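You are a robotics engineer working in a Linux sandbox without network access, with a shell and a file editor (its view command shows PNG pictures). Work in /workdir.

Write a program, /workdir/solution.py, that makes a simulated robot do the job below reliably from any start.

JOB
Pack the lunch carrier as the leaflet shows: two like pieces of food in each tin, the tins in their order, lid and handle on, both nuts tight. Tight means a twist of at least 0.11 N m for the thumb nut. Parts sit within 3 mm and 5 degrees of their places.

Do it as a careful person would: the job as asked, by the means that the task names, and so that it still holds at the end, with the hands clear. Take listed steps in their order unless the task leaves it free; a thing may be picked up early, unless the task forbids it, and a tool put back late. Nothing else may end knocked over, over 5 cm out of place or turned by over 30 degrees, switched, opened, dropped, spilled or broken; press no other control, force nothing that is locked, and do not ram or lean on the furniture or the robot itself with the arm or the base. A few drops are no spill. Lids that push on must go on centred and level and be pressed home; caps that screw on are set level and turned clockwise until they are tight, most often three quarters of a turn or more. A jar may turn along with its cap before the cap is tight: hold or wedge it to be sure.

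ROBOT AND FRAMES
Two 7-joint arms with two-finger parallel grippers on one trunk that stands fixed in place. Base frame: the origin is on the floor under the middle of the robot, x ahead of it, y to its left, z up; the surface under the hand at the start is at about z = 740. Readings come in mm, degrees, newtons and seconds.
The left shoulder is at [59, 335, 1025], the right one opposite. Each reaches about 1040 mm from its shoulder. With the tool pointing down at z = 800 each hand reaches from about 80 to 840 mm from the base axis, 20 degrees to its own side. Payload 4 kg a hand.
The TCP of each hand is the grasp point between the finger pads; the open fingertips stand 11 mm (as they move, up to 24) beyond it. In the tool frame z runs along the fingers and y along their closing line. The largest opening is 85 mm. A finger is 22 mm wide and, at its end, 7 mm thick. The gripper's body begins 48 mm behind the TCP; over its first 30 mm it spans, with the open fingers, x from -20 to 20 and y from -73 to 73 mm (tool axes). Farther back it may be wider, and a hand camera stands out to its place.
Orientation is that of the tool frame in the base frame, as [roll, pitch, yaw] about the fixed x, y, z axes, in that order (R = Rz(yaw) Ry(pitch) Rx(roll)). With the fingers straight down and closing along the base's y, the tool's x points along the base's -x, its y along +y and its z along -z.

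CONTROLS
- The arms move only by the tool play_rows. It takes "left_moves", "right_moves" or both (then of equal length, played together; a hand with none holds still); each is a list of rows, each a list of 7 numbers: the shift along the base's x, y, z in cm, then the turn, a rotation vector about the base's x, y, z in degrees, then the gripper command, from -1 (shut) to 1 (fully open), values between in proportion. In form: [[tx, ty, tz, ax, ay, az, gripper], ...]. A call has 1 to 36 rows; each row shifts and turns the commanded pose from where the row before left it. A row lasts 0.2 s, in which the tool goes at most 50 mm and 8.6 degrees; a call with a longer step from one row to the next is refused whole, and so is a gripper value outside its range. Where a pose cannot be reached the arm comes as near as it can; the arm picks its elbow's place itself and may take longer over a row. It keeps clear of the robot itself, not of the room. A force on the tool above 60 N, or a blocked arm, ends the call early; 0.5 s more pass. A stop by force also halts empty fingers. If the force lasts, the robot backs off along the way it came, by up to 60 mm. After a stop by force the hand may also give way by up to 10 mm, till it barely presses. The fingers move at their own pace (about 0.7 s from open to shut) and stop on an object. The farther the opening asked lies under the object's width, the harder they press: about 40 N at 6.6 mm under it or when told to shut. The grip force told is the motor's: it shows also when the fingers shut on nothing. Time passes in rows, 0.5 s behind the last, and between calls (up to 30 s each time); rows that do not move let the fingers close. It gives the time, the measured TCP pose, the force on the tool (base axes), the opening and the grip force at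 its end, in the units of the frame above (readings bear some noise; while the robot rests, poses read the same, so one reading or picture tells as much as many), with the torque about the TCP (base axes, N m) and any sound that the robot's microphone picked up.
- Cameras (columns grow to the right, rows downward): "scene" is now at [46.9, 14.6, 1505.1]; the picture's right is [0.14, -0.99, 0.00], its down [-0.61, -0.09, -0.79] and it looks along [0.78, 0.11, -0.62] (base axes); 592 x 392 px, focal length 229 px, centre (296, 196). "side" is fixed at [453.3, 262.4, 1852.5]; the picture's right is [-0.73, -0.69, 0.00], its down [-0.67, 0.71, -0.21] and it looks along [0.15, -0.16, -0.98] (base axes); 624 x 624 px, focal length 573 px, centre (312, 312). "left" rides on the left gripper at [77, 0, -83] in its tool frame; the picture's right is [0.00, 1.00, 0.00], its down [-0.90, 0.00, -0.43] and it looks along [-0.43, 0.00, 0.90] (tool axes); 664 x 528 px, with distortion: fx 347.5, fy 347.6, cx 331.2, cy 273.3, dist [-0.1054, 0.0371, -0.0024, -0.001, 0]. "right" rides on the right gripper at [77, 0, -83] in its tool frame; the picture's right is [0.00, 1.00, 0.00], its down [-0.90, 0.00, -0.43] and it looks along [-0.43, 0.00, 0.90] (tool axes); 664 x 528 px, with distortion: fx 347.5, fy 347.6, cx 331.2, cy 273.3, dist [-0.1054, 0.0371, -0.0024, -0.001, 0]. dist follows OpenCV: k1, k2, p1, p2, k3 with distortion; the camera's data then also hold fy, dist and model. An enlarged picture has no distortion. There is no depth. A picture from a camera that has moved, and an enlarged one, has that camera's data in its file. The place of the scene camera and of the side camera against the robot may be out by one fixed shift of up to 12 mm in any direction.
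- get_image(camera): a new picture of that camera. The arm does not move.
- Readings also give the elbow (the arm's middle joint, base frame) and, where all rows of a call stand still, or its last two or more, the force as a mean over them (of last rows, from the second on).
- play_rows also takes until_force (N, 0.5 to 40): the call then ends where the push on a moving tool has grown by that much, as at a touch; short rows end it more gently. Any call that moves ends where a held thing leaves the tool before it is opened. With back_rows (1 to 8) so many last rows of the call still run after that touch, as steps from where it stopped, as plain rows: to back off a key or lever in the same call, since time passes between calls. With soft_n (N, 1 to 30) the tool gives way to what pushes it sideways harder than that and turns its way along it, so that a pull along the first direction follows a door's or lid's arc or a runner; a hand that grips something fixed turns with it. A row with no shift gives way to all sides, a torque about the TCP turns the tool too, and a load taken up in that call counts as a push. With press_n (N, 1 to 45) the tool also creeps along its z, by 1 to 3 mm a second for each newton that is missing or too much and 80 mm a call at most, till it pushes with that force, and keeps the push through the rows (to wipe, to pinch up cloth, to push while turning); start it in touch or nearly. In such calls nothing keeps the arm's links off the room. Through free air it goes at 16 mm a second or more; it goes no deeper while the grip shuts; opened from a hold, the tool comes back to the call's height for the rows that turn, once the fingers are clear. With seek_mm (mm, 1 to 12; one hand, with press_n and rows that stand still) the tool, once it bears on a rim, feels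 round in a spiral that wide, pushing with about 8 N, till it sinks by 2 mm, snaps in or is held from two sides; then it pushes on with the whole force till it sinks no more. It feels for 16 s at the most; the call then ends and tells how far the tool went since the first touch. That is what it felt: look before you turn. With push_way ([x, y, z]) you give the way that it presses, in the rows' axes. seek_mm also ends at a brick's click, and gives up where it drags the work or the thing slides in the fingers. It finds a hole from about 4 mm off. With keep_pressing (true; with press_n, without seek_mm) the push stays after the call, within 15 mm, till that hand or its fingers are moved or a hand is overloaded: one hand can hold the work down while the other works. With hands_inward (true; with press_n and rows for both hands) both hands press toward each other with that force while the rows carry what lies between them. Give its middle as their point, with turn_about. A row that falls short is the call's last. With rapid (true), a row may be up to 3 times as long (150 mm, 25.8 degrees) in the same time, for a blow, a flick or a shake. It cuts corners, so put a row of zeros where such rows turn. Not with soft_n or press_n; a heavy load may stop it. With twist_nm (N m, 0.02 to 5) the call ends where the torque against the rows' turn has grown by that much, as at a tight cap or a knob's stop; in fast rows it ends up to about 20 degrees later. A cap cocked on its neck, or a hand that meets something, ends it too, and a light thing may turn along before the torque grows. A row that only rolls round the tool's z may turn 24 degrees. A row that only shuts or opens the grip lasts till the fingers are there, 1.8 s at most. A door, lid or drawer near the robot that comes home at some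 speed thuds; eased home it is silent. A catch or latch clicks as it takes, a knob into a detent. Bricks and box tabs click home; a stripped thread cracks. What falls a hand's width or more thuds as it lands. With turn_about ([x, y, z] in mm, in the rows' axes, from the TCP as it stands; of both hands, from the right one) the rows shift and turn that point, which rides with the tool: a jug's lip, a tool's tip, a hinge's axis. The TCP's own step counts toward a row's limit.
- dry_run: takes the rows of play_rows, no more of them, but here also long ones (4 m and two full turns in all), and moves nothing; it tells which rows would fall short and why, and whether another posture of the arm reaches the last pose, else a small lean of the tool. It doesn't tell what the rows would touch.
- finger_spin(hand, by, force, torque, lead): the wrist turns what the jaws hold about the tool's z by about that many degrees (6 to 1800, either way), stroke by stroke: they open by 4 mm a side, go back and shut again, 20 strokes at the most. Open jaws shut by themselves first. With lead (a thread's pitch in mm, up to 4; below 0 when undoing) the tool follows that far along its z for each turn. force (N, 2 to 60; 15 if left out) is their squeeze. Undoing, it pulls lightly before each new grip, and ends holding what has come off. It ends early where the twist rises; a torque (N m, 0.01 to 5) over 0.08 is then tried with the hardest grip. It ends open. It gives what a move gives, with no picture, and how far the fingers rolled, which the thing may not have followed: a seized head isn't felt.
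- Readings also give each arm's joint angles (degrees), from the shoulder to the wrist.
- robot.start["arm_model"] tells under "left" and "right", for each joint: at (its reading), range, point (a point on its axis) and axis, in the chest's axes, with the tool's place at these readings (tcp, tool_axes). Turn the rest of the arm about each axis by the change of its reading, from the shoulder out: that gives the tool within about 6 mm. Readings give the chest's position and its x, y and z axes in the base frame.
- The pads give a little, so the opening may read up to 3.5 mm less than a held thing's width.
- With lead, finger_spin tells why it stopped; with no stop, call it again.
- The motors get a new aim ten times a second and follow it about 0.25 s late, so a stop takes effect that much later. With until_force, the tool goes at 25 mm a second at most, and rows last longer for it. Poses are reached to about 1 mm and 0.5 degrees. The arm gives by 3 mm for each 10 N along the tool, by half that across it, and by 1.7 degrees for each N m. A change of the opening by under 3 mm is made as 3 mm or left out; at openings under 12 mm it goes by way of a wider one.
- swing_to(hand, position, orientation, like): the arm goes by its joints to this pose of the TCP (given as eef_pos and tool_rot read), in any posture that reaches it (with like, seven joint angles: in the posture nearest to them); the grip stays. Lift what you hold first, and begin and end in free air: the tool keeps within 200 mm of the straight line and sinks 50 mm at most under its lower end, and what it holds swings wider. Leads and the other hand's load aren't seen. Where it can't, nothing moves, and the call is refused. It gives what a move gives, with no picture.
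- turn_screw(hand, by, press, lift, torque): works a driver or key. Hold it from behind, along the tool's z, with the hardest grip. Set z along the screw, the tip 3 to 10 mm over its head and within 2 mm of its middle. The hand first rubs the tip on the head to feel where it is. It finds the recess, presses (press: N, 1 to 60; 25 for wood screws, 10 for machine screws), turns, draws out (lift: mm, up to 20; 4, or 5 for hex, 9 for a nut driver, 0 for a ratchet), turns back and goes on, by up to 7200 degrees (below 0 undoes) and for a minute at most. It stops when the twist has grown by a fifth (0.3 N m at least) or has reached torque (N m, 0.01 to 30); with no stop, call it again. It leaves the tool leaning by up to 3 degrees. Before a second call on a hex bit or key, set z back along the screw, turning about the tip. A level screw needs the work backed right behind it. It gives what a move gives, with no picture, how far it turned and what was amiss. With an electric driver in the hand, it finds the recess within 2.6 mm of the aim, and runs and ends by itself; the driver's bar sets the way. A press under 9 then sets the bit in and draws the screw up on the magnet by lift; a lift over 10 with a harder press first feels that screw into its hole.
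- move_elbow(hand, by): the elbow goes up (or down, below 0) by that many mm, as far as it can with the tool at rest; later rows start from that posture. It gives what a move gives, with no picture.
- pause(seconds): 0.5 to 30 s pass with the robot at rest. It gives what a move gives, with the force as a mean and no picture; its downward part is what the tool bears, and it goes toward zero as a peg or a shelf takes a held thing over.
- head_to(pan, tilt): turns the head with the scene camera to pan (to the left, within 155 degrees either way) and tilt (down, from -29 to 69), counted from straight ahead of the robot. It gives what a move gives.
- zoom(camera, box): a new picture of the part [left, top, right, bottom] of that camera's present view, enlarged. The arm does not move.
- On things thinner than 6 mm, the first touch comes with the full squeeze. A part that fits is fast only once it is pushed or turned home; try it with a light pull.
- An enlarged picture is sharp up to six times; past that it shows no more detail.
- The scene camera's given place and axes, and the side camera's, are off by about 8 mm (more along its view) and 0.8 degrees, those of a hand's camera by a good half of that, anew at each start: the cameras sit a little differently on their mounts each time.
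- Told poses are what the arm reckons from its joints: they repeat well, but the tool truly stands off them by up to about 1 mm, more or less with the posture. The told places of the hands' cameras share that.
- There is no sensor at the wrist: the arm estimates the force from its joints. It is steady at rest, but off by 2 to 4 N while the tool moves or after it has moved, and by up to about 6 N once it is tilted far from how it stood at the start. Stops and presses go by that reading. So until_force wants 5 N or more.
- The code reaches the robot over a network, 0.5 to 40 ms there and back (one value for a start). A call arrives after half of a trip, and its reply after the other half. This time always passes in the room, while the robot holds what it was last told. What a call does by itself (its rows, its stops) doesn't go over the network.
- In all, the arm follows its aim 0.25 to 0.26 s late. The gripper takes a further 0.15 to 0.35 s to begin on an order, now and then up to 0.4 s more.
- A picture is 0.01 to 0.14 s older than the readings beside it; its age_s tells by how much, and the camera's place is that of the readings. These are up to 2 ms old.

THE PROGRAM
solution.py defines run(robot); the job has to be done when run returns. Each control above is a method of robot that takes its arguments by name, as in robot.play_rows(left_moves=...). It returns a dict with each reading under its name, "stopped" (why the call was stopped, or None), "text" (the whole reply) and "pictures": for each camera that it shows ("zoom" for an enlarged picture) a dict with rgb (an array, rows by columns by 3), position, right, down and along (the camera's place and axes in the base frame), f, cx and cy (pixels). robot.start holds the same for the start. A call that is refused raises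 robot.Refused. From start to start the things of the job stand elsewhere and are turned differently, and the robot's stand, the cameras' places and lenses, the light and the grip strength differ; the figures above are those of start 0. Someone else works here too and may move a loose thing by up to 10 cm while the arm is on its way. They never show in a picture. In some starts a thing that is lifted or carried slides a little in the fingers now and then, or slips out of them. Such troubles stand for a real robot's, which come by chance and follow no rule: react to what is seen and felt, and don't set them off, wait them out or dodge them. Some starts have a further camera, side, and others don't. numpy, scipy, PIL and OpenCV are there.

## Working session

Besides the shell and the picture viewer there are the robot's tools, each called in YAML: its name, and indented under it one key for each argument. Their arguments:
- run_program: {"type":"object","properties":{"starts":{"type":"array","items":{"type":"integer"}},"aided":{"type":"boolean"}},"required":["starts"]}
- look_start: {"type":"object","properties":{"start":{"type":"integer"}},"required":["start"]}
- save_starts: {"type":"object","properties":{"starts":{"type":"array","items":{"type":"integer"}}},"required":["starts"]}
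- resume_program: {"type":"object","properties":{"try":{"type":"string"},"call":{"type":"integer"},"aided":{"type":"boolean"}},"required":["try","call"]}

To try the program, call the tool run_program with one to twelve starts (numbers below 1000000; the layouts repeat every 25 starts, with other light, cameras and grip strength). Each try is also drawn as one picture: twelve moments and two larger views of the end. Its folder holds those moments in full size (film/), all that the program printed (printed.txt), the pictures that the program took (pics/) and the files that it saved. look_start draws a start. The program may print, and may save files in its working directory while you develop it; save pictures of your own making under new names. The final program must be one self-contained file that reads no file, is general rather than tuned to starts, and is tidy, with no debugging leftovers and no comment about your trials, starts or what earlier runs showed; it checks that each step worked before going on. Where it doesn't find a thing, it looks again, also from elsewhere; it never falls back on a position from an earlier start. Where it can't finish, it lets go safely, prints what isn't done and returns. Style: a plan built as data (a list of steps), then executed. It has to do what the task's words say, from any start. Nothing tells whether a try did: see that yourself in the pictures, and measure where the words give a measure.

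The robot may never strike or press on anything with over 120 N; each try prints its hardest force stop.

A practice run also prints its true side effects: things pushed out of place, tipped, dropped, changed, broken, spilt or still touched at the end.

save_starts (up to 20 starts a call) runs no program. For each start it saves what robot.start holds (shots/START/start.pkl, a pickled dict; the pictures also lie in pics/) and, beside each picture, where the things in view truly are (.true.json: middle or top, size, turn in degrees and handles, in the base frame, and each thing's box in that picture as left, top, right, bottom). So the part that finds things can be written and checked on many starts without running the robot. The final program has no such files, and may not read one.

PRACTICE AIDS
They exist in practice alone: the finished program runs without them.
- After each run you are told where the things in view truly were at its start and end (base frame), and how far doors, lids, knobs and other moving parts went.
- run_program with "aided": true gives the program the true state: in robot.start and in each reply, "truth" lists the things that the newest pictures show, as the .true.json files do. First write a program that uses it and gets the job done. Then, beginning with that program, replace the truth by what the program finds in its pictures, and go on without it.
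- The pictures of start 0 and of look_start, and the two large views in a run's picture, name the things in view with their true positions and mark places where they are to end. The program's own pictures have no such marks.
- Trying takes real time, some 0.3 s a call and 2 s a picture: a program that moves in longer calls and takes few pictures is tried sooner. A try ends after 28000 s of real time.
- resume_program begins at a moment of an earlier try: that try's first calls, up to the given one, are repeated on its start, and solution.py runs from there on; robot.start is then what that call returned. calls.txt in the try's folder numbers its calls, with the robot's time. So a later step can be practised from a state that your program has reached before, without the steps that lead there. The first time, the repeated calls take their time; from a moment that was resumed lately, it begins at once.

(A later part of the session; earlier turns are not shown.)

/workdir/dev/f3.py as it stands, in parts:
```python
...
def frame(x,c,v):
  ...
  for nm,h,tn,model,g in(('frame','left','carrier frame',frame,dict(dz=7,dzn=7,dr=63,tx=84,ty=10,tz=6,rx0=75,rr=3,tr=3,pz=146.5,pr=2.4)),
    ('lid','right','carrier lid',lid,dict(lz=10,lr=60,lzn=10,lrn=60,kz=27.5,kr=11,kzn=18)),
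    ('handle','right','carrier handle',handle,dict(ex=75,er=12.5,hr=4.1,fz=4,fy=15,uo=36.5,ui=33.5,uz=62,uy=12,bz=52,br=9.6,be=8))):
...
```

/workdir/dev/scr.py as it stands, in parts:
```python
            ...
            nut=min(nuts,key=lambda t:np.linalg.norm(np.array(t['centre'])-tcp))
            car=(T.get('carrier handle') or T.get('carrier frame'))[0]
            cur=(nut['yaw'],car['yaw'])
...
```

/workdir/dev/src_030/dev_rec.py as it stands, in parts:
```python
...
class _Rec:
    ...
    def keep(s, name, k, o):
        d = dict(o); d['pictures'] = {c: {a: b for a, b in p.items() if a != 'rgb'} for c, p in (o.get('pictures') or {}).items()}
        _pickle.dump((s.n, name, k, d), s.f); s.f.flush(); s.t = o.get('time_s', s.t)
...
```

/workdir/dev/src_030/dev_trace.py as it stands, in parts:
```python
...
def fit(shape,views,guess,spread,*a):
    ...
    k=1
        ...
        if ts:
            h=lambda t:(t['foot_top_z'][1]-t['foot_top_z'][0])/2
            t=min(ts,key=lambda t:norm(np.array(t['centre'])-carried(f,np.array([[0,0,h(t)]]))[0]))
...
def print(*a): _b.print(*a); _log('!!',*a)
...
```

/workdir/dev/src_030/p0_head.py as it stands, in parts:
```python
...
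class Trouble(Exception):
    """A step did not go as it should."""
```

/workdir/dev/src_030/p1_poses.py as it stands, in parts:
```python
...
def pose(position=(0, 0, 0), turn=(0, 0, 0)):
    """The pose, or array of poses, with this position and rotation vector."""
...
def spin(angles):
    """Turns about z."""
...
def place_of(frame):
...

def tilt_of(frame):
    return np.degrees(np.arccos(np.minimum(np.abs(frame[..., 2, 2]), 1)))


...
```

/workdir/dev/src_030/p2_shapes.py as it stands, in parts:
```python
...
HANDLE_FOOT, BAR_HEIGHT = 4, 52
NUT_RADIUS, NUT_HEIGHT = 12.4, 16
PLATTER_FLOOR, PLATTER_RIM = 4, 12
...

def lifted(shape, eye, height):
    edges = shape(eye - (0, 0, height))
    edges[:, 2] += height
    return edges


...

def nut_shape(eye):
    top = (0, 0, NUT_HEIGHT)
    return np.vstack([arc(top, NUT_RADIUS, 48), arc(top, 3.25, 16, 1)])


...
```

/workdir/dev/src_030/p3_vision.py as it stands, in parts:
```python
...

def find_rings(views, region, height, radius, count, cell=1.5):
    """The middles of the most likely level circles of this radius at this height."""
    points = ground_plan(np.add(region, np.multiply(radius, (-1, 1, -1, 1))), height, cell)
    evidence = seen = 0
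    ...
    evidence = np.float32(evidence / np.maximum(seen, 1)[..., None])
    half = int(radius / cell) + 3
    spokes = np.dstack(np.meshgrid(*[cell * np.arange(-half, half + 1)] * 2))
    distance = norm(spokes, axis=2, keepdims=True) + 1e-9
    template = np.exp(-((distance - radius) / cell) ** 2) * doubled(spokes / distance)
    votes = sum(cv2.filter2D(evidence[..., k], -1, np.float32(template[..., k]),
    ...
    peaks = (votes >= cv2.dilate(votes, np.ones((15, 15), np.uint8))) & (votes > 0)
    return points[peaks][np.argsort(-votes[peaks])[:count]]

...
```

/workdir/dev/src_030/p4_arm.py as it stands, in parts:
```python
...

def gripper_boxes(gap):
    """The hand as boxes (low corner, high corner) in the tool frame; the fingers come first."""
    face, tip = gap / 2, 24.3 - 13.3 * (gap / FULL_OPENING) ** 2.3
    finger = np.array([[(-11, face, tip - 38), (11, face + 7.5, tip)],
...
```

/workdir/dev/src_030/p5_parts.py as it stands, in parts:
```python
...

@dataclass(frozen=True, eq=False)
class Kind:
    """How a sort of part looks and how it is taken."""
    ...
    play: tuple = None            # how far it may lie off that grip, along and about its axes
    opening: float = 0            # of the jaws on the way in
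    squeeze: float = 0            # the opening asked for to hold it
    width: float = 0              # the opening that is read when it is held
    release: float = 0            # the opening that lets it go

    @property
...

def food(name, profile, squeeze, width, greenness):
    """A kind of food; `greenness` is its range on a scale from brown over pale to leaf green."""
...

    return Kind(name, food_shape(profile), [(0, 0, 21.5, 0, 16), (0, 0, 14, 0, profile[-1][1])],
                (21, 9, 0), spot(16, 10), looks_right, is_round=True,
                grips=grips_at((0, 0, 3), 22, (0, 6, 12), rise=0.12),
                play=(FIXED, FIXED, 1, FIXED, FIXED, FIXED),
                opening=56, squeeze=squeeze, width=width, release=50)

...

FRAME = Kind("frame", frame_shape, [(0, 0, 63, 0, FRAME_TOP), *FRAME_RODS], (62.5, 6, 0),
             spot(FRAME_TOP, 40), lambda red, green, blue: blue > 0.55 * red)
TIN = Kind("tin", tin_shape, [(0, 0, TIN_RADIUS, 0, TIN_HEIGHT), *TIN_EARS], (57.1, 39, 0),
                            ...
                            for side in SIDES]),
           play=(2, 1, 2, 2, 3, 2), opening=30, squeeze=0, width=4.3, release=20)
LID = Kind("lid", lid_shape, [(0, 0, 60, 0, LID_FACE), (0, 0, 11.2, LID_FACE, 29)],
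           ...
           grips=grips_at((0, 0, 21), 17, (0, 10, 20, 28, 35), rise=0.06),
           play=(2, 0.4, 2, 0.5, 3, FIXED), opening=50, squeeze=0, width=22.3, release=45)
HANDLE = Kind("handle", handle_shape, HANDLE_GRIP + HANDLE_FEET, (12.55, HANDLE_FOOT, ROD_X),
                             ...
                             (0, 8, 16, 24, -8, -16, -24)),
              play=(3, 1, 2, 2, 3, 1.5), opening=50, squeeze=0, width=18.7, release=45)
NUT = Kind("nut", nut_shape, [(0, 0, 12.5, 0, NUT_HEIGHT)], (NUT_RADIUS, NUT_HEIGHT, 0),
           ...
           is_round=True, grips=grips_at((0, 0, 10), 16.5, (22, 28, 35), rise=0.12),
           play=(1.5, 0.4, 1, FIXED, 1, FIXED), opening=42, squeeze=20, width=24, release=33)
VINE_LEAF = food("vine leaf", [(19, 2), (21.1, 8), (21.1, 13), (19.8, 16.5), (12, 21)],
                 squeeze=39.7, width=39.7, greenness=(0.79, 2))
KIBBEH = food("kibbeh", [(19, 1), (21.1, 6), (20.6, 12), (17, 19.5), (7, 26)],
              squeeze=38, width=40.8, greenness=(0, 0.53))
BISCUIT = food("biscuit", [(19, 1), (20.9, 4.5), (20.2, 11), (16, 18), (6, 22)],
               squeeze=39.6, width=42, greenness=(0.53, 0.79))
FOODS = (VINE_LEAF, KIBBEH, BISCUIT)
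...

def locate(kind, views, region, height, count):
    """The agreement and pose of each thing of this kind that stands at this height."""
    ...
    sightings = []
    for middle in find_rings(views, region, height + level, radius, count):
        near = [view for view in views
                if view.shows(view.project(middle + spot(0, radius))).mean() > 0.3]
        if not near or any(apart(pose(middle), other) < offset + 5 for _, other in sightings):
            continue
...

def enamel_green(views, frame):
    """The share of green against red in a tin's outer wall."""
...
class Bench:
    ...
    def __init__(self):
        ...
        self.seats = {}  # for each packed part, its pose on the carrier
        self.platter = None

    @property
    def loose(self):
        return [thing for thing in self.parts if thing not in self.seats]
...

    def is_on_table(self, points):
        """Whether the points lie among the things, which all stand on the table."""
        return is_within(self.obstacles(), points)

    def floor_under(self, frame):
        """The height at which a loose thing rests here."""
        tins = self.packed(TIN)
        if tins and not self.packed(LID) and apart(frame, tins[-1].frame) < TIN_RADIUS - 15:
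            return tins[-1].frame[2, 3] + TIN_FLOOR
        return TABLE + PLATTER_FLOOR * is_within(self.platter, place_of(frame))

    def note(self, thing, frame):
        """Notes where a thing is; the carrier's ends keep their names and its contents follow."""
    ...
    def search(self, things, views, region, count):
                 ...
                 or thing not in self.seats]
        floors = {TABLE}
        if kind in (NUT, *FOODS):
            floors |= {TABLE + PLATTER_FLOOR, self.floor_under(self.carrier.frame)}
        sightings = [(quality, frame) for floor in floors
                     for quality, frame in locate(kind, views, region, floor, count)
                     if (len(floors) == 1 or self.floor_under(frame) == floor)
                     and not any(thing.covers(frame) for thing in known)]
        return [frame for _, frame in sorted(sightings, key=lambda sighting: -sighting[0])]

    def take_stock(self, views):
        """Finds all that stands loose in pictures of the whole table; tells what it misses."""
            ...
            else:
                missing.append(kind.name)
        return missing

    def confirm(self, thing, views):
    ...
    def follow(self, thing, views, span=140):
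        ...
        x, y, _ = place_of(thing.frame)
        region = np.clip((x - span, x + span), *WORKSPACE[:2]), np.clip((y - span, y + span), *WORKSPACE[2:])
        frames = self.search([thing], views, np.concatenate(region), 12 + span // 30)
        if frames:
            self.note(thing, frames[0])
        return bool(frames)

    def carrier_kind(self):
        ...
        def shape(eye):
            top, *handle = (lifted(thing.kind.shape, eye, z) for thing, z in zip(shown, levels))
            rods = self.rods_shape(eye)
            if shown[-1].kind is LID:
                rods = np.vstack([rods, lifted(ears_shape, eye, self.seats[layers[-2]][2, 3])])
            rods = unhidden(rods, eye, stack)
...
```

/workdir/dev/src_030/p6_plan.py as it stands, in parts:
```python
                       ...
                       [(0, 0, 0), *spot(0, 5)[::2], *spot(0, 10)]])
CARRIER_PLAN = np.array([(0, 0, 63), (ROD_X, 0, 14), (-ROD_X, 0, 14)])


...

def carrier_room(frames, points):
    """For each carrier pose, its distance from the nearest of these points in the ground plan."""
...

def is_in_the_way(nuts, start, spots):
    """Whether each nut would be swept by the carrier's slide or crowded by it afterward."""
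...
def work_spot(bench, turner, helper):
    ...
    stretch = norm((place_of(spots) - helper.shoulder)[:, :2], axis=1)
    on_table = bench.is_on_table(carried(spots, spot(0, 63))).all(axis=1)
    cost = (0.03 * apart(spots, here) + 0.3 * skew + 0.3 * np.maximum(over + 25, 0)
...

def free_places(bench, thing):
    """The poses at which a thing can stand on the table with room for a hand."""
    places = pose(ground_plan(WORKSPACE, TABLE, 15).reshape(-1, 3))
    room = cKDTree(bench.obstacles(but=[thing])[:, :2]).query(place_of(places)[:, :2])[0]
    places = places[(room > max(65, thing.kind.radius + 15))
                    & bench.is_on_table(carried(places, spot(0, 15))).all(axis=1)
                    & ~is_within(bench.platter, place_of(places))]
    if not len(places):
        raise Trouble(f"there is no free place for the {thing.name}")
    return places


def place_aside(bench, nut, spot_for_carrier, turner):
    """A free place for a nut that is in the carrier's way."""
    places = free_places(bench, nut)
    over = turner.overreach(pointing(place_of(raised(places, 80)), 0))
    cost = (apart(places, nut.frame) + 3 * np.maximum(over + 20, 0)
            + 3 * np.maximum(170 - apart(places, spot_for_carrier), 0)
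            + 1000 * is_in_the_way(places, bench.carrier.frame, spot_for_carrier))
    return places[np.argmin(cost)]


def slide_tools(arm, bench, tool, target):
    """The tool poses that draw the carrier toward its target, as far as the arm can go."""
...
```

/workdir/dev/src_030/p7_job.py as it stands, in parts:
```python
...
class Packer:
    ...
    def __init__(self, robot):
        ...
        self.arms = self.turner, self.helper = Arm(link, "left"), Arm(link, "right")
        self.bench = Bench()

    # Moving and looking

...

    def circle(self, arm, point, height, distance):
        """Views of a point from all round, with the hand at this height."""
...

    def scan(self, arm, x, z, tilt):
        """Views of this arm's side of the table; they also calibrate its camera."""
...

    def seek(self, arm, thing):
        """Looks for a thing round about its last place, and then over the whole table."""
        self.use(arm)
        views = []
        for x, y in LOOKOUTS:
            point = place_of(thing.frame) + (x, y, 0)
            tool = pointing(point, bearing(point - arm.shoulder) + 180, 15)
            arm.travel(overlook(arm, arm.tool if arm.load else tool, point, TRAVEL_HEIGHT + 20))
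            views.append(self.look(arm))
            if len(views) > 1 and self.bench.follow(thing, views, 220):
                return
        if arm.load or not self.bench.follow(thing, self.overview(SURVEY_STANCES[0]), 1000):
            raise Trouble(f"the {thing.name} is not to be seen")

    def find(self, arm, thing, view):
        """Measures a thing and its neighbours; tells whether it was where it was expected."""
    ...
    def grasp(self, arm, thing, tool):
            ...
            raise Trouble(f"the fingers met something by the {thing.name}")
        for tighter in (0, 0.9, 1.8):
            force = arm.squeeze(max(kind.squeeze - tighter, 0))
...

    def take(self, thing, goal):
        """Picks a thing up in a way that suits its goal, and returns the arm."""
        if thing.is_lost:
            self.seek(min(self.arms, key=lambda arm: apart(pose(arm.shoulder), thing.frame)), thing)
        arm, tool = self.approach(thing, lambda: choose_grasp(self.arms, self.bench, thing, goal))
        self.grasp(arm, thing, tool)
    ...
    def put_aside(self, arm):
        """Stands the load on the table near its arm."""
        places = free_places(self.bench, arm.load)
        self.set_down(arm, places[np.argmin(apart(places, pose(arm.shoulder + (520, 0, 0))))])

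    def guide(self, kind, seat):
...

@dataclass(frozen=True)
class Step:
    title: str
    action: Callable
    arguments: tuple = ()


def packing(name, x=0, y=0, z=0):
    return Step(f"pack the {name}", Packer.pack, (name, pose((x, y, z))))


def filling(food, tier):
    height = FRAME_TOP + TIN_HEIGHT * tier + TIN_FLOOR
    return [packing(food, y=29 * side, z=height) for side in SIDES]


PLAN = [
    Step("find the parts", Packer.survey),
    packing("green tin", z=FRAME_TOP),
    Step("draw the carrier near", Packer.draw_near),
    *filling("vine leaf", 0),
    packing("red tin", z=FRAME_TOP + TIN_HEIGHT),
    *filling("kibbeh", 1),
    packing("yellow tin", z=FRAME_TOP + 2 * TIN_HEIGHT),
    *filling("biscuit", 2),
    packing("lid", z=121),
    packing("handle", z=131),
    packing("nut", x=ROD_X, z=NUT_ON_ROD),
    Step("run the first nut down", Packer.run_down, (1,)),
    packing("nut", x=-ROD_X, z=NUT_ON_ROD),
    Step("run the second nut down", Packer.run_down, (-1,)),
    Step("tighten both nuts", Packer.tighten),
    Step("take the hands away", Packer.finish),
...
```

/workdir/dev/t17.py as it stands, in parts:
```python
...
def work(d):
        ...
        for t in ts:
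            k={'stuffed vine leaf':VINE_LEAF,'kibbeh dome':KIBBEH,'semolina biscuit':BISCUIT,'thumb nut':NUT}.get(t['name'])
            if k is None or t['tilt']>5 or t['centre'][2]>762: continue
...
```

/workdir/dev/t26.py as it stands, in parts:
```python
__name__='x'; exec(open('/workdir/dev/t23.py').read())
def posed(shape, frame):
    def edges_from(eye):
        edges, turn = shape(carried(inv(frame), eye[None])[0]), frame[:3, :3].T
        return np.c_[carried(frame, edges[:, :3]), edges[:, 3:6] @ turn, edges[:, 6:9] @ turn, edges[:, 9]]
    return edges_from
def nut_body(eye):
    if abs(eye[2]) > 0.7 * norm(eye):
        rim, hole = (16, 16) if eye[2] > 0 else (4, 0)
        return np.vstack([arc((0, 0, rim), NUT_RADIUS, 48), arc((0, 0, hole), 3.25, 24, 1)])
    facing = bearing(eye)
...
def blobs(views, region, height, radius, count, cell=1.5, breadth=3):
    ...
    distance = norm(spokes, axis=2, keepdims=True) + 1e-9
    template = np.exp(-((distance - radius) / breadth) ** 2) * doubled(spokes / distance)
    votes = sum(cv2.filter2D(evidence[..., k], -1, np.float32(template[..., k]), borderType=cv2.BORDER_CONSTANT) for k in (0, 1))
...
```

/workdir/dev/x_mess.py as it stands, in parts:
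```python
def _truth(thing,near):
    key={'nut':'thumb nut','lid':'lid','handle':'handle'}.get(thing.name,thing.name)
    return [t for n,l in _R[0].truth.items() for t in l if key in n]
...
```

```bash
cd /workdir/dev; export OMP_NUM_THREADS=1; cat > t30.py <<'E'
exec(open('/workdir/dev/t26.py').read())
def veins(views,frame,z=21.5):
    ray=np.array([(r,y,z) for y in(0,-1.5,1.5) for r in np.arange(3,13.1,1)])
    star=carried(spin(np.arange(0,360,72)),ray).reshape(-1,3)
    frames=frame@grid(np.arange(-2,2.1,.5),np.arange(-2,2.1,.5),yaw=np.arange(0,72,3))
    tot=0
    for v in views:
        L=sample(np.log(np.float32(v.rgb[...,1])+10),v.project(carried(frames,star))).reshape(len(frames),5,3,-1)
        tot=tot+L[:,:,0]-np.maximum(L[:,:,1],L[:,:,2])
    s=tot/len(views)
    return np.median(s,axis=(1,2)).max(), np.sort(np.median(s,axis=2),axis=1)[:,1].max()
D=drops()
for d in D:
    if d['name']=='vine leaf':
      o=[]
      for k in('near','far'):
        views=[d['r'].view(n) for n in d[k]]
        f=pose((*d['c'][:2],d['foot'])); o+=[np.array(veins(views,f)),np.array(veins(views,f@pose((6,0,0))))]
      print(d['r'].start,d['tilt'],*[x*100 for x in o])
E
python3 t30.py
```

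```text
0 0.0 [7.65 6.39] [-2.32 -1.87] [ 0.56 -1.1 ] [-1.1  -0.72]
0 0.0 [12.12 11.54] [-0.65 -0.8 ] [7.95 7.8 ] [ 0.68 -1.62]
12 0.0 [6.2  2.65] [-1.35 -1.57] [-0.33 -0.88] [-0.4  -0.66]
12 0.0 [2.   1.13] [ 0.53 -2.26] [-1.07 -1.53] [-1.29 -2.2 ]
19 0.0 [2.67 2.49] [-0.59 -2.3 ] [ 0.31 -1.63] [-2.03 -2.13]
19 0.0 [12.77  8.92] [-1.19 -1.19] [3.21 0.6 ] [-1.19 -1.83]
23 0.0 [1.83 0.58] [-0.5 -0.8] [ 0.96 -0.92] [-1.25 -1.52]
23 0.0 [7.52 5.46] [-0.66 -1.  ] [1.6  0.07] [-0.74 -1.63]
3 0.0 [3.45 2.89] [-1.04 -1.04] [-0.53 -0.74] [-1.02 -1.38]
3 180.0 [-2.48 -3.45] [-1.36 -4.52] [-2.02 -1.96] [-2.15 -3.73]
7 0.0 [3.13 1.93] [-0.09 -2.38] [ 0.25 -0.73] [-0.97 -1.92]
7 0.0 [16.02 14.76] [-0.57 -1.27] [6.4  5.19] [-1.02 -0.82]
```

```bash
cd /workdir; python3 - <<'E'
def sub(f,a,b,n=1):
    s=open(f).read(); assert s.count(a)>=1,(f,a); 
    if n: assert s.count(a)==n,(f,a,s.count(a))
    open(f,'w').write(s.replace(a,b))
f='src/p2_shapes.py'
sub(f,'''def lifted(shape, eye, height):
    edges = shape(eye - (0, 0, height))
    edges[:, 2] += height
    return edges
''','''def posed(shape, frame):
    """The shape of a part that has this pose."""
    def edges_from(eye):
        edges, turn = shape(place_of(inv(frame) @ pose(eye))), frame[:3, :3].T
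        return np.c_[carried(frame, edges[:, :3]), edges[:, 3:6] @ turn, edges[:, 6:9] @ turn,
                     edges[:, 9]]

    return edges_from
''')
sub(f,'''def nut_shape(eye):
    top = (0, 0, NUT_HEIGHT)
    return np.vstack([arc(top, NUT_RADIUS, 48), arc(top, 3.25, 16, 1)])
''','''def handle_side_shape(eye):
    near = np.sign(eye[1])
    edges = [flanks(eye, (0, 0, BAR_HEIGHT), (24 * side, 0, BAR_HEIGHT), (9.35, 7.95), 8)
             for side in SIDES]
    for side, edge in product(SIDES, SIDES):
        x, z = side * (35.35 + 1.2 * edge), HANDLE_FOOT * (edge > 0)
        edges += [segment((x, 10.7 * near, 6), (x, 10.7 * near, 60), (side * edge, 0, 0), 14)]
        edges += [segment((start * side, y * near, z), (end * side, y * near, z), (0, 0, edge), 6)
                  for start, end, y in ((38, 65, 14.85), (70, 82, 12))]
    return np.vstack(edges)


def nut_shape(_eye):
    top = (0, 0, NUT_HEIGHT)
    return np.vstack([arc(top, NUT_RADIUS, 48), arc(top, 3.25, 16, 1)])


def nut_base_shape(_eye):
    return np.vstack([arc((0, 0, NUT_COLLAR), NUT_RADIUS, 48), arc((0, 0, 0), 3.25, 16, 1)])


def nut_side_shape(eye):
    top, base = (bearing(eye) + 180 * is_far for is_far in (eye[2] > NUT_HEIGHT, eye[2] < 0))
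    return np.vstack([arc((0, 0, NUT_HEIGHT), NUT_RADIUS, 16, 0, top, 120),
                      arc((0, 0, 0), 7.5, 9, 0, base, 110),
                      flanks(eye, (0, 0, 5), (0, 0, 15), (NUT_RADIUS, NUT_RADIUS), 8)])
''')
sub(f,"NUT_RADIUS, NUT_HEIGHT = 12.4, 16","NUT_RADIUS, NUT_HEIGHT, NUT_COLLAR = 12.4, 16, 4")
f='src/p3_vision.py'
sub(f,'''def find_rings(views, region, height, radius, count, cell=1.5):
    """The middles of the most likely level circles of this radius at this height."""
''','''def find_rings(views, region, height, radius, breadth=1.5):
    """The middles of level circles of about this radius at this height, the likeliest first."""
    cell = 1.5
''')
sub(f,"half = int(radius / cell) + 3","half = int((radius + 3 * breadth) / cell)")
sub(f,"((distance - radius) / cell) ** 2","((distance - radius) / breadth) ** 2")
sub(f,"points[peaks][np.argsort(-votes[peaks])[:count]]","points[peaks][np.argsort(-votes[peaks])]")
f='src/p5_parts.py'
sub(f,'''@dataclass(frozen=True, eq=False)
class Kind:''','''@dataclass(frozen=True)
class Jaws:
    """The openings with which a part is handled."""
    opening: float  # on the way in
    squeeze: float  # asked for to hold it
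    width: float    # read while it is held
    release: float  # to let it go


@dataclass(frozen=True)
class Fall:
    """How a sort of part may lie after a fall, and how it is taken then."""
    shapes: dict    # for each turn about its x axis at which it may rest
    profile: list   # its half width along y and the height of that, from the base up
    waist: float    # the height at which it is taken, by fingers that close along x
    blob: tuple     # the radius of a rough circle at its waist, and how far along x that may lie
    jaws: Jaws

    def depth(self, frames):
        """How far its lowest point is under its waist."""
        radii, heights = np.transpose(self.profile)
        up = frames[..., 2, 2, None]
        return np.max(radii * np.sqrt(np.abs(1 - up * up)) + (self.waist - heights) * up, axis=-1)

    def rest(self, tilt):
        """Its pose when it rests at this tilt with its waist over the origin."""
        turn = pose(turn=(tilt, 0, 0))
        return raised(turn, self.depth(turn)) @ pose((0, 0, -self.waist))


@dataclass(frozen=True, eq=False)
class Kind:''')
sub(f,'''    opening: float = 0            # of the jaws on the way in
    squeeze: float = 0            # the opening asked for to hold it
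    width: float = 0              # the opening that is read when it is held
    release: float = 0            # the opening that lets it go
''','''    jaws: Jaws = None
    fall: Fall = None
''')
sub(f,'''def food(name, profile, squeeze, width, greenness):''','''def food(name, profile, tilts, squeeze, width, greenness):''')
sub(f,'''    return Kind(name, food_shape(profile), [(0, 0, 21.5, 0, 16), (0, 0, 14, 0, profile[-1][1])],''','''    shape, jaws = food_shape(profile), Jaws(56, squeeze, width, 50)
    return Kind(name, shape, [(0, 0, 21.5, 0, 16), (0, 0, 14, 0, profile[-1][1])],''')
sub(f,'''                play=(FIXED, FIXED, 1, FIXED, FIXED, FIXED),
                opening=56, squeeze=squeeze, width=width, release=50)''','''                play=(FIXED, FIXED, 1, FIXED, FIXED, FIXED), jaws=jaws,
                fall=Fall(dict.fromkeys(tilts, shape), profile, 9, (19, 5), jaws))''')
sub(f,"opening=30, squeeze=0, width=4.3, release=20)","jaws=Jaws(30, 0, 4.3, 20))")
sub(f,"opening=50, squeeze=0, width=22.3, release=45)","jaws=Jaws(50, 0, 22.3, 45))")
sub(f,"opening=50, squeeze=0, width=18.7, release=45)","""jaws=Jaws(50, 0, 18.7, 45),
              fall=Fall({0: handle_shape, 94: handle_side_shape}, [(14.85, 0), (10.7, 62)],
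                        BAR_HEIGHT, (8.8, 27), Jaws(85, 60, 72, 85)))""")
sub(f,"opening=42, squeeze=20, width=24, release=33)","""jaws=NUT_JAWS,
           fall=Fall({0: nut_shape, 90: nut_side_shape, 180: nut_base_shape},
                     [(7.5, 0), (11.7, NUT_COLLAR), (11.7, NUT_HEIGHT)], 10, (10.5, 5), NUT_JAWS))""")
sub(f,"\nFRAME = Kind(","NUT_JAWS = Jaws(42, 20, 24, 33)\n\nFRAME = Kind(")
sub(f,'''[(19, 2), (21.1, 8), (21.1, 13), (19.8, 16.5), (12, 21)],
                 squeeze''','''[(12, 0), (19, 2), (21.1, 8), (21.1, 13), (19.8, 16.5), (12, 21)],
                 (0, 30, 90), squeeze''')
sub(f,'''[(19, 1), (21.1, 6), (20.6, 12), (17, 19.5), (7, 26)],
              squeeze''','''[(19.5, 0), (21.1, 6), (20.6, 12), (17, 19.5), (7, 26)],
              (0, 30, 75, 105, 180), squeeze''')
sub(f,'''[(19, 1), (20.9, 4.5), (20.2, 11), (16, 18), (6, 22)],
               squeeze''','''[(20.2, 0), (20.9, 4.5), (20.2, 11), (16, 18), (6, 22)],
               (0, 30, 75, 105, 180), squeeze''')
sub(f,'''    for middle in find_rings(views, region, height + level, radius, count):
        near = [view for view in views
                if view.shows(view.project(middle + spot(0, radius))).mean() > 0.3]
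''','''    for middle in find_rings(views, region, height + level, radius)[:count]:
        near = showing(views, middle, radius)
''')
sub(f,'''def locate(kind,''','''def showing(views, middle, radius):
    """The views that show a fair part of this circle."""
    return [view for view in views if view.shows(view.project(middle + spot(0, radius))).mean() > 0.3]


def locate(kind,''')
sub(f,'''def enamel_green(''','''def try_rest(kind, views, tilt, foot):
    """The merit and pose of a fallen thing that is taken to rest at this tilt near this point."""
    fall = kind.fall
    shape, leeway = posed(fall.shapes[tilt], fall.rest(tilt)), fall.blob[1]
    is_round = kind.is_round and tilt % 180 == 0
    shifts = grid(np.arange(-leeway, leeway + 1, 2.5), np.arange(-5, 6, 2.5))
    yaws = np.arange(0, 1 if is_round else 360, 15 if kind.is_round else 5)
    frames = (pose(foot) @ spin(yaws))[:, None] @ shifts
    merits = [agreement(shape, views, some, 1.2) for some in frames]
    frame, quality = fit(shape, views, frames.reshape(-1, 4, 4)[np.argmax(merits)],
                         (4, 4, FIXED, FIXED, FIXED, FIXED if is_round else 10))
    afloat, _ = fit(shape, views, frame, (4, 4, 4, FIXED, FIXED, FIXED), FINE)
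    quality -= min(0.02 * (afloat[2, 3] - frame[2, 3]) ** 2, 0.15)
    frame = frame @ fall.rest(tilt)
    is_like = not kind.is_round or kind.looks_right(*colour_at(views, frame, spot(fall.waist, 6)))
    return quality * is_like, frame


def enamel_green(''')
sub(f,'''        self.platter = None

''','''        self.platter = None
        self.extent = None  # points on all that stood on the table at first

''')
sub(f,'''    def is_on_table(self, points):
        """Whether the points lie among the things, which all stand on the table."""
        return is_within(self.obstacles(), points)

''','')
sub(f,'''        tins = self.packed(TIN)
        if tins and not self.packed(LID) and apart(frame, tins[-1].frame) < TIN_RADIUS - 15:
            return tins[-1].frame[2, 3] + TIN_FLOOR
''','''        for top in self.packed(TIN, LID)[-1:]:
            if apart(frame, top.frame) < TIN_RADIUS - 5:
                return top.frame[2, 3] + (TIN_FLOOR if top.kind is TIN else LID_FACE)
''')
sub(f,'''        floors = {TABLE}
        if kind in (NUT, *FOODS):
            floors |= {TABLE + PLATTER_FLOOR, self.floor_under(self.carrier.frame)}
''','''        floors = self.floors() if kind in (NUT, *FOODS) else [TABLE]
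''')
sub(f,'''    def note(self''','''    def floors(self):
        """The heights at which loose things may rest, from the highest down."""
        return sorted({TABLE, TABLE + PLATTER_FLOOR, self.floor_under(self.carrier.frame)})[::-1]

    def note(self''')
sub(f,'''    def take_stock(''','''    def rummage(self, thing, views, region):
        """The poses in which a thing may lie after a fall, the likeliest first."""
        fall, sightings = thing.kind.fall, []
        radius = fall.blob[0]
        for floor in self.floors():
            if floor == TABLE + PLATTER_FLOOR:
                for view, other in product(views, self.others([thing])):
                    view.cover(other.hulls())
            for tilt in fall.shapes:
                level = fall.depth(fall.rest(tilt))
                middles = [middle for middle in find_rings(views, region, floor + level, radius, 3)[:60]
                           if self.floor_under(pose(middle)) == floor
                           and showing(views, middle, radius)
                           and not any(other.covers(pose(middle - (0, 0, level)))
                                       for other in self.others([thing]))]
                sightings += [try_rest(thing.kind, showing(views, middle, radius), tilt,
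                                       middle - (0, 0, level)) for middle in middles[:4]]
        return ranked(sighting for sighting in sightings if sighting[0] > 0.45)

    def take_stock(''')
sub(f,'''        sightings = [(quality, frame) for floor in floors
                     for quality, frame in locate(kind, views, region, floor, count)
                     if (len(floors) == 1 or self.floor_under(frame) == floor)
                     and not any(thing.covers(frame) for thing in known)]
        return [frame for _, frame in sorted(sightings, key=lambda sighting: -sighting[0])]
''','''        return ranked((quality, frame) for floor in floors
                      for quality, frame in locate(kind, views, region, floor, count)
                      if (len(floors) == 1 or self.floor_under(frame) == floor)
                      and not any(thing.covers(frame) for thing in known))
''')
sub(f,'''def enamel_green(''','''def ranked(sightings):
    """The poses of these (merit, pose) pairs, the best first."""
    return [frame for _, frame in sorted(sightings, key=lambda sighting: -sighting[0])]


def enamel_green(''')
sub(f,'''                missing.append(kind.name)
        return missing''','''                missing.append(kind.name)
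        self.extent = self.obstacles()
        return missing''')
sub(f,'''        region = np.clip((x - span, x + span), *WORKSPACE[:2]), np.clip((y - span, y + span), *WORKSPACE[2:])
        frames = self.search([thing], views, np.concatenate(region), 12 + span // 30)
        if frames:
            self.note(thing, frames[0])
        return bool(frames)
''','''        region = np.r_[np.clip((x - span, x + span), *WORKSPACE[:2]),
                       np.clip((y - span, y + span), *WORKSPACE[2:])]
        frames = (self.rummage(thing, views, region) if thing.is_lost and thing.kind.fall
                  else self.search([thing], views, region, 12 + span // 30))
        if frames:
            self.note(thing, frames[0])
        return bool(frames)
''')
sub(f,'''            top, *handle = (lifted(thing.kind.shape, eye, z) for thing, z in zip(shown, levels))''','''            top, *handle = (posed(thing.kind.shape, self.seats[thing])(eye) for thing in shown)''')
sub(f,"lifted(ears_shape, eye, self.seats[layers[-2]][2, 3])","posed(ears_shape, self.seats[layers[-2]])(eye)")
E
grep -n "kind\.\(opening\|squeeze\|width\|release\)\|TIN\.\(opening\|release\)\|NUT\.\(release\|squeeze\|width\)\|is_on_table\|carrier_room\|CARRIER_PLAN" src/p6* src/p7* | wc -l
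sed -i -E 's/(kind|TIN|NUT)\.(opening|squeeze|width|release)/\1.jaws.\2/g' src/p6_plan.py src/p7_job.py
python3 - <<'E'
import json,glob,numpy as np
for s in range(0,25,2):
    out={}
    for f in glob.glob(f'/workdir/shots/{s}/pics/*.true.json'):
        for t in json.load(open(f))['things']: out[t['name'],tuple(t['centre'])]=t
    print(s,[(t['name'],t['centre'],t['size']) for t in out.values() if not any(k in t['name'] for k in('tin','nut','vine','kibbeh','biscuit','carrier','platter'))], min(t['centre'][0] for t in out.values()))
E
```

```text
24
0 [] 575.0
2 [] 509.0
4 [] 510.0
6 [] 536.0
8 [] 530.0
10 [] 467.0
12 [] 539.0
14 [] 516.0
16 [] 526.0
18 [] 537.0
20 [] 521.0
22 [] 510.0
24 [] 550.0
```

```bash
cd /workdir; cat > dev/sub.py <<'E'
def sub(f,a,b,n=1):
    f='/workdir/src/'+f if not f.startswith('/') else f
    import glob
    f=glob.glob(f+'*')[0]
    s=open(f).read(); assert s.count(a)>=1,(f,a)
    if n: assert s.count(a)==n,(f,a,s.count(a))
    open(f,'w').write(s.replace(a,b))
def cut(f,a,b,new):
    import glob
    f=glob.glob('/workdir/src/'+f+'*')[0]; s=open(f).read(); assert s.count(a)==1,(a,s.count(a))
    i=s.index(a); j=s.index(b,i+1) if b else len(s)
    open(f,'w').write(s[:i]+new+s[j:])
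E
python3 - <<'E'
exec(open('/workdir/dev/sub.py').read())
sub('p6',"CARRIER_PLAN = np.array([(0, 0, 63), (ROD_X, 0, 14), (-ROD_X, 0, 14)])\n","TURNING_TILTS = (-35, -25, -12, 0, 15, 30, 45, 55, 62)\n")
cut('p6','def carrier_room','def is_in_the_way','''def room_for(kind, frames, points):
    """For each pose of a part, its distance from the nearest of these points in the ground plan."""
    plan = np.array(kind.solids)[:, :3]
    middles = carried(frames, plan * (1, 1, 0))[..., :2]
    return np.min(cKDTree(points[:, :2]).query(middles)[0] - plan[:, 2], axis=-1)


''')
sub('p6','carrier_room(','room_for(FRAME, ',0)
sub('p6','bench.is_on_table(carried(spots','is_within(bench.extent, carried(spots')
cut('p6','def free_places','def place_aside','''def free_places(bench, thing):
    """The poses at which a thing can stand on the table with room for a hand."""
    kind, obstacles = thing.kind, bench.obstacles(but=[thing])
    places = ground_plan(WORKSPACE, TABLE, 15).reshape(-1, 3)
    places = pose(places[(cKDTree(obstacles[:, :2]).query(places[:, :2])[0] > 65)
                         & is_within(bench.extent, places[:, None] + spot(0, 30)).all(axis=1)
                         & ~is_within(bench.platter, places)])
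    places = (places[:, None] @ spin([0] if kind.is_round else range(0, 180, 15))).reshape(-1, 4, 4)
    places = places[room_for(kind, places, obstacles) > 12]
    if not len(places):
        raise Trouble(f"there is no free place for the {thing.name}")
    return places


def handy_places(bench, thing, arm):
    """The free places for a thing, those that are handiest for this arm first."""
    places = free_places(bench, thing)
    return places[np.argsort(apart(places, pose(arm.shoulder * (1, 0.6, 1) + (480, 0, 0))))]


''')
sub('p6','def slide_tools(','''def above_floor(tools, jaws, floor):
    """The tool poses, raised as far as it takes to keep the hand off the floor."""
    corners = np.vstack([box_corners(box) for gap in (jaws.opening, jaws.width)
                         for box in gripper_boxes(gap)])
    lift = np.maximum(floor + 1.5 - carried(tools, corners)[..., 2].min(axis=-1), 0)
    return pose(np.multiply.outer(lift, (0, 0, 1))) @ tools


def ways_to_lift(arm, bench, thing):
    """For each tilt of the hand, the cost and tool pose of the best way to take a fallen thing."""
    fall, floor = thing.kind.fall, bench.floor_under(thing.frame)
    waist = place_of(thing.frame @ pose((0, 0, fall.waist)))
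    tilts, yaws, but = TURNING_TILTS, yaw_of(thing.frame) + np.array([90, 270]), [thing]
    if floor > TABLE + PLATTER_FLOOR and thing.kind in FOODS:
        tilts, yaws, but = [0], yaw_of(bench.carrier.frame) + [90, 270], [thing, *bench.seats]
    elif thing.kind.is_round:
        yaws = yaws[0] + np.arange(0, 360, 15)
    for tilt in tilts:
        tools = grips_at(waist, fingertip(fall.jaws.width) - 7, [tilt], yaws)
        tools = above_floor(tools, fall.jaws, floor)
        skew = np.degrees(np.arcsin(np.abs(tools[:, :3, 1] @ thing.frame[:3, 2])))
        costs = strain(arm, tools, fall.jaws.opening, bench.obstacles(but), 40)
        costs += np.where(skew < 25, skew, np.inf)
        yield from ((cost, tool) for cost, tool in zip(costs, tools) if np.isfinite(cost))


def ways_to_drop(arm, bench, thing):
    """For each tilt of the hand, the cost and tool pose of the best way to stand a thing down."""
    fall, places = thing.kind.fall, handy_places(bench, thing, arm)
    places = places[np.unique(np.geomspace(1, len(places), 40).astype(int)) - 1]
    places = (places[:, None] @ thing.kind.symmetries[::1 + thing.kind.is_round]).reshape(-1, 4, 4)
    distance = 0.03 * apart(places, places[0])
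    for tilt in TURNING_TILTS:
        grip = grips_at((0, 0, fall.waist), fingertip(fall.jaws.width) - 7, [tilt], [90])
        tools = above_floor(places @ grip, fall.jaws, TABLE)
        costs = distance + strain(arm, tools, fall.jaws.opening, bench.obstacles([thing]), 40)
        yield costs.min(), tools[np.argmin(costs)]


def choose_turn(arms, bench, thing, dice):
    """The arm and tool poses to take a fallen thing and to leave it as upright as can be."""
    fall, options = thing.kind.fall, []
    for arm in arms:
        for (cost, pick), (more, put) in product(ways_to_lift(arm, bench, thing),
                                                 ways_to_drop(arm, bench, thing)):
            left = slant_of(put @ inv(pick) @ thing.frame)
            options.append((cost + more + max(left - 6, 0) + dice.uniform(0, 6), arm, pick, put))
    cost, arm, pick, put = min(options, key=lambda option: option[0], default=[np.inf] * 4)
    if not np.isfinite(cost):
        raise Trouble(f"no hand can turn the {thing.name} up")
    rest = put @ inv(pick) @ thing.frame
    bottom = (rest @ pose((0, 0, fall.waist)))[2, 3] - fall.depth(rest)
    return arm, pick, above_floor(raised(put, TABLE + 1 - bottom), fall.jaws, TABLE)


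def slide_tools(''')
sub('p6','''    """For each tilt of the hand, the cost and tool pose of the best way to take a fallen thing."""''','''    """The cost and tool pose of each way to take a fallen thing."""''')
sub('p6',"yaw_of(bench.carrier.frame) + [90, 270], [thing, *bench.seats]\n    elif","yaw_of(bench.carrier.frame) + np.array([90, 270]), [thing, *bench.seats]\n    elif")
sub('p1','''def tilt_of(frame):
    return np.degrees(np.arccos(np.minimum(np.abs(frame[..., 2, 2]), 1)))
''','''def slant_of(frame):
    """The angle between a frame's z and straight up."""
    return np.degrees(np.arccos(np.clip(frame[..., 2, 2], -1, 1)))


def tilt_of(frame):
    """The angle between a frame's z and straight up or down, whichever is nearer."""
    return 90 - np.abs(90 - slant_of(frame))
''')
sub('p4','''def gripper_boxes(gap):''','''def fingertip(gap):
    """How far the fingers reach beyond the TCP at this opening."""
    return 24.3 - 13.3 * (gap / FULL_OPENING) ** 2.3


def gripper_boxes(gap):''')
sub('p4',"gap / 2, 24.3 - 13.3 * (gap / FULL_OPENING) ** 2.3","gap / 2, fingertip(gap)")
# job
cut('p7','    def circle(','    def scan(','''    def circle(self, arm, point, height):
        """Slanting views of a point from all round, with the hand at this height."""
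        self.use(arm)
        views, outward = [], bearing(point - arm.shoulder)
        tool = arm.tool if arm.load else pointing(point, outward + 180, 20)
        distance = 0.36 * (height + 80 - point[2])
        for shift in carried(spin(outward + 45), spot(0, distance)[::4]):
            arm.travel(overlook(arm, tool, point + shift, height), height)
            views.append(self.look(arm))
        return views

''')
cut('p7','    def seek(','    def find(','''    def seek(self, arm, thing):
        """Looks for a thing round about its last place, and then over the whole table."""
        views = self.circle(arm, place_of(thing.frame), TRAVEL_HEIGHT + 20)
        if self.bench.follow(thing, views, 240):
            return
        if arm.load or not self.bench.follow(thing, views + self.overview(SURVEY_STANCES[0]), 1000):
            raise Trouble(f"the {thing.name} is not to be seen")

    def nearest_arm(self, thing):
        return min(self.arms, key=lambda arm: apart(pose(arm.shoulder), thing.frame))

''')
cut('p7','''        for tighter in (0, 0.9, 1.8):''','''    def take(''','''        self.close_on(arm, thing, kind.jaws)

    def close_on(self, arm, thing, jaws):
        for tighter in (0, 0.9, 1.8):
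            force = arm.squeeze(max(jaws.squeeze - tighter, 0))
            if force > LEAST_HOLD and abs(arm.gap - jaws.width) < 2.8:
                return
            arm.set_jaws(jaws.opening)
        raise Trouble(f"the fingers did not close on the {thing.name}")

    def turn_up(self, thing):
        """Turns a fallen thing toward upright by tilting the hand; if that fails, it goes back."""
        jaws = thing.kind.fall.jaws
        arm, pick, put = choose_turn(self.arms, self.bench, thing, self.dice)
        self.use(arm)
        arm.rise()
        arm.opening = jaws.opening
        arm.travel(raised(pick, 40))
        if arm.feel(pick, force=7) and not arm.is_at(pick):
            raise Trouble(f"the fingers met something by the {thing.name}")
        self.close_on(arm, thing, jaws)
        grip = inv(thing.frame) @ arm.tool
        for tool, height in ((put, 12), (pick, 40)):
            with suppress(Trouble):
                arm.travel(raised(tool, height))
                arm.feel(tool, force=6)
                break
        thing.frame = arm.tool @ inv(grip)
        arm.set_jaws(jaws.opening)
        self.reset(arm)

    def retrieve(self, thing):
        """Finds a thing that is lost and stands it up if it has fallen over."""
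        bench = self.bench
        for _ in range(5):
            self.seek(self.nearest_arm(thing), thing)
            if not thing.kind.fall:
                return
            thing.is_lost = True
            height = max([thing.frame[2, 3] + thing.kind.height + 90]
                         + [other.frame[2, 3] + other.kind.height + 45 for other in bench.others()
                            if apart(other.frame, thing.frame) < 330])
            views = self.circle(self.nearest_arm(thing), place_of(thing.frame), height)
            if not bench.follow(thing, views, 70):
                raise Trouble(f"the {thing.name} is not to be seen from near by")
            if slant_of(thing.frame) < 15:
                return
            thing.is_lost = True
            self.turn_up(thing)
        raise Trouble(f"the {thing.name} does not stand up")

''')
sub('p7','''            self.seek(min(self.arms, key=lambda arm: apart(pose(arm.shoulder), thing.frame)), thing)
''','''            self.retrieve(thing)
''')
sub('p7','''        places = free_places(self.bench, arm.load)
        self.set_down(arm, places[np.argmin(apart(places, pose(arm.shoulder + (520, 0, 0))))])
''','''        self.set_down(arm, handy_places(self.bench, arm.load, arm)[0])
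''')
sub('p7','''        self.bench = Bench()
''','''        self.bench = Bench()
        self.dice = np.random.default_rng(0)  # so that a second attempt differs from the first
''')
E
cat > dev/t31.py <<'E'
__name__='x'; exec(open('/workdir/dev/t23.py').read())
NM={'carrier frame':'frame','stuffed vine leaf':'vine leaf','kibbeh dome':'kibbeh','semolina biscuit':'biscuit','carrier lid':'lid','carrier handle':'handle','thumb nut':'nut'}
def bench_at(r,n1,target):
    """bench from the truth seen up to call n1"""
    b=Bench(); things=[b.carrier,*b.parts]; last={}
    for n in sorted(r.rep):
        if n>n1: break
        groups={}
        for t in r.rep[n][2].get('truth') or []:
            if r.rep[n][2]['pictures'] or n==0: groups.setdefault(NM.get(t['name'],t['name']),[]).append(t)
        for nm,ts in groups.items():
            old=last.get(nm,[]); want=sum(t.name==nm for t in things) or 1
            for t in ts:
                if old: old.pop(int(np.argmin([norm(np.subtract(o['centre'],t['centre'])) for o in old]))) if len(old)+len(ts)>want else None
            last[nm]=ts+old
    for nm,ts in last.items():
        if nm=='blue platter':
            t=ts[0]; c=carried(pose((*t['centre'][:2],752),(0,0,t['yaw'])),np.array([(125,80,0),(-125,80,0),(-125,-80,0),(125,-80,0.)]))
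            b.platter=np.vstack([np.linspace(a,e,30) for a,e in zip(c,np.roll(c,1,0))])
        for th,t in zip([t for t in things if t.name==nm],ts): th.frame=pose((*t['centre'][:2],max(t['foot_top_z'][0],740)),(0,0,t['yaw']))
    b.extent=b.obstacles()
    th=min((t for t in things if t.name==target['name'] and t.frame is not None),key=lambda t:norm(place_of(t.frame)[:2]-target['c'][:2]))
    return b,th
if len(sys.argv)>1:
  for d in drops():
    if d['name'] not in sys.argv[2:] or (sys.argv[1]=='tilted' and d['tilt']==0): continue
    r=d['r']; b,th=bench_at(r,d['far'][-1],d); th.frame=pose(d['drop']); th.is_lost=True
    S=[]; _r=globals().setdefault('_ranked',ranked)
    def ranked(s): S[:]=list(s); return _r(S)
    t=time.time(); ok=b.follow(th,[r.view(n) for n in d['far']],240)
    cen=lambda f:carried(f,np.array([[0,0,th.kind.height/2]]))[0]
    good=[q for q,f in S if norm(cen(f)-d['c'])<12]; bad=[(round(float(q),2),*cen(f).round().astype(int).tolist(),int(slant_of(f))) for q,f in sorted(S,key=lambda s:-s[0]) if norm(cen(f)-d['c'])>=12]
    o=f"{r.start} {d['name']} {d['tilt']:.0f} far {slant_of(th.frame):.0f} {max(good,default=0):.2f} bad {bad[:1]} {time.time()-t:.0f}s"
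    th.is_lost=True; t=time.time(); ok=b.follow(th,[r.view(n) for n in d['near']],70)
    o+=f" | near {ok} {slant_of(th.frame):.0f} {(cen(th.frame)-d['c']).round()} {[(int(round(slant_of(f))),round(float(q),2)) for q,f in sorted(S,key=lambda s:-s[0])[:2]]} {time.time()-t:.0f}s"
    if slant_of(th.frame)>15:
        t=time.time()
        try:
            arm,pick,put=choose_turn(r.arms.values(),b,th,np.random.default_rng(0)); sg=lambda T:round(tilt_of(T)*np.sign(T[2,0]))
            o+=f" | {arm.side[0]} {sg(pick)} tw{arm.twist(pick)-180:.0f} -> {sg(put)} tw{arm.twist(put)-180:.0f} {place_of(put).round()} left {slant_of(put@inv(pick)@th.frame):.0f}"
        except Trouble as e: o+=f' | {e}'
        o+=f' {time.time()-t:.0f}s'
    print(o,flush=True)
E
cd dev; export OMP_NUM_THREADS=1; timeout 550 python3 t31.py all nut handle
```

```text
0 nut 0 far 0 0.97 bad [] 2s | near True 0 [-0. -1. -0.] [(0, 0.97), (180, 0.81)] 2s
0 nut 0 far 0 0.96 bad [(0.57, 982, 339, 752, 90)] 1s | near True 0 [ 0. -1.  0.] [(0, 0.96), (180, 0.8)] 1s
0 handle 94 far 94 0.85 bad [] 12s | near True 94 [-0.  1. -0.] [(94, 0.87), (94, 0.87)] 8s | r 62 tw77 -> -25 tw-103 [ 789. -233.  802.] left 7 1s
0 nut 180 far 180 0.97 bad [] 3s | near True 180 [-0. -0.  0.] [(180, 0.95), (0, 0.81)] 2s | l -35 tw-55 -> 62 tw2 [552.  32. 762.] left 83 1s
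0 nut 0 far 0 0.97 bad [(0.76, 1008, 233, 752, 89)] 1s | near True 0 [ 1. -0.  0.] [(0, 0.96), (180, 0.8)] 1s
12 nut 90 far 90 0.78 bad [] 1s | near True 90 [ 1.  0. -0.] [(90, 0.74), (0, 0.48)] 1s | l -25 tw25 -> 62 tw-24 [537. 167. 762.] left 3 2s
12 nut 180 far 180 0.94 bad [] 2s | near True 180 [ 1. -0.  0.] [(180, 0.94), (0, 0.83)] 1s | l -35 tw-89 -> 62 tw-24 [537. 167. 762.] left 83 2s
19 nut 180 far 180 0.96 bad [] 2s | near True 180 [-0.  1.  0.] [(180, 0.96), (0, 0.8)] 2s | r 62 tw-81 -> -35 tw-57 [ 645. -208.  767.] left 83 2s
19 nut 180 far 180 0.95 bad [(0.54, 897, 262, 752, 90)] 1s | near True 180 [-1.  1.  0.] [(180, 0.96), (0, 0.79)] 1s | l -35 tw96 -> 62 tw-35 [507. 212. 762.] left 83 2s
23 nut 90 far 90 0.63 bad [] 2s | near True 90 [ 1.  0. -0.] [(90, 0.7)] 1s | l -25 tw-53 -> 62 tw40 [520. 175. 762.] left 3 3s
23 nut 180 far 180 0.94 bad [(0.46, 945, 3, 752, 90)] 2s | near True 180 [0. 1. 0.] [(180, 0.94), (0, 0.78)] 1s | r 55 tw-32 -> -35 tw-82 [ 715. -240.  767.] left 90 3s
3 nut 180 far 180 0.95 bad [] 2s | near True 180 [-0.  0.  0.] [(180, 0.95), (0, 0.81)] 1s | r 62 tw-50 -> -35 tw-91 [570. 182. 767.] left 83 2s
3 nut 180 far 180 0.95 bad [] 2s | near True 180 [-0.  0.  0.] [(180, 0.93), (0, 0.86)] 2s | l 62 tw15 -> -35 tw33 [573. 210. 767.] left 83 2s
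7 nut 90 far 90 0.62 bad [] 2s | near True 90 [ 0.  0. -0.] [(90, 0.69)] 1s | r 45 tw-108 -> 62 tw78 [ 693. -258.  764.] left 73 3s
7 nut 180 far 180 0.93 bad [(0.48, 961, 144, 752, 89)] 2s | near True 180 [1. 0. 0.] [(180, 0.93), (0, 0.84)] 1s | r 62 tw36 -> -35 tw65 [ 685. -220.  767.] left 83 2ssol:1294: RuntimeWarning: invalid value encountered in arcsin
```

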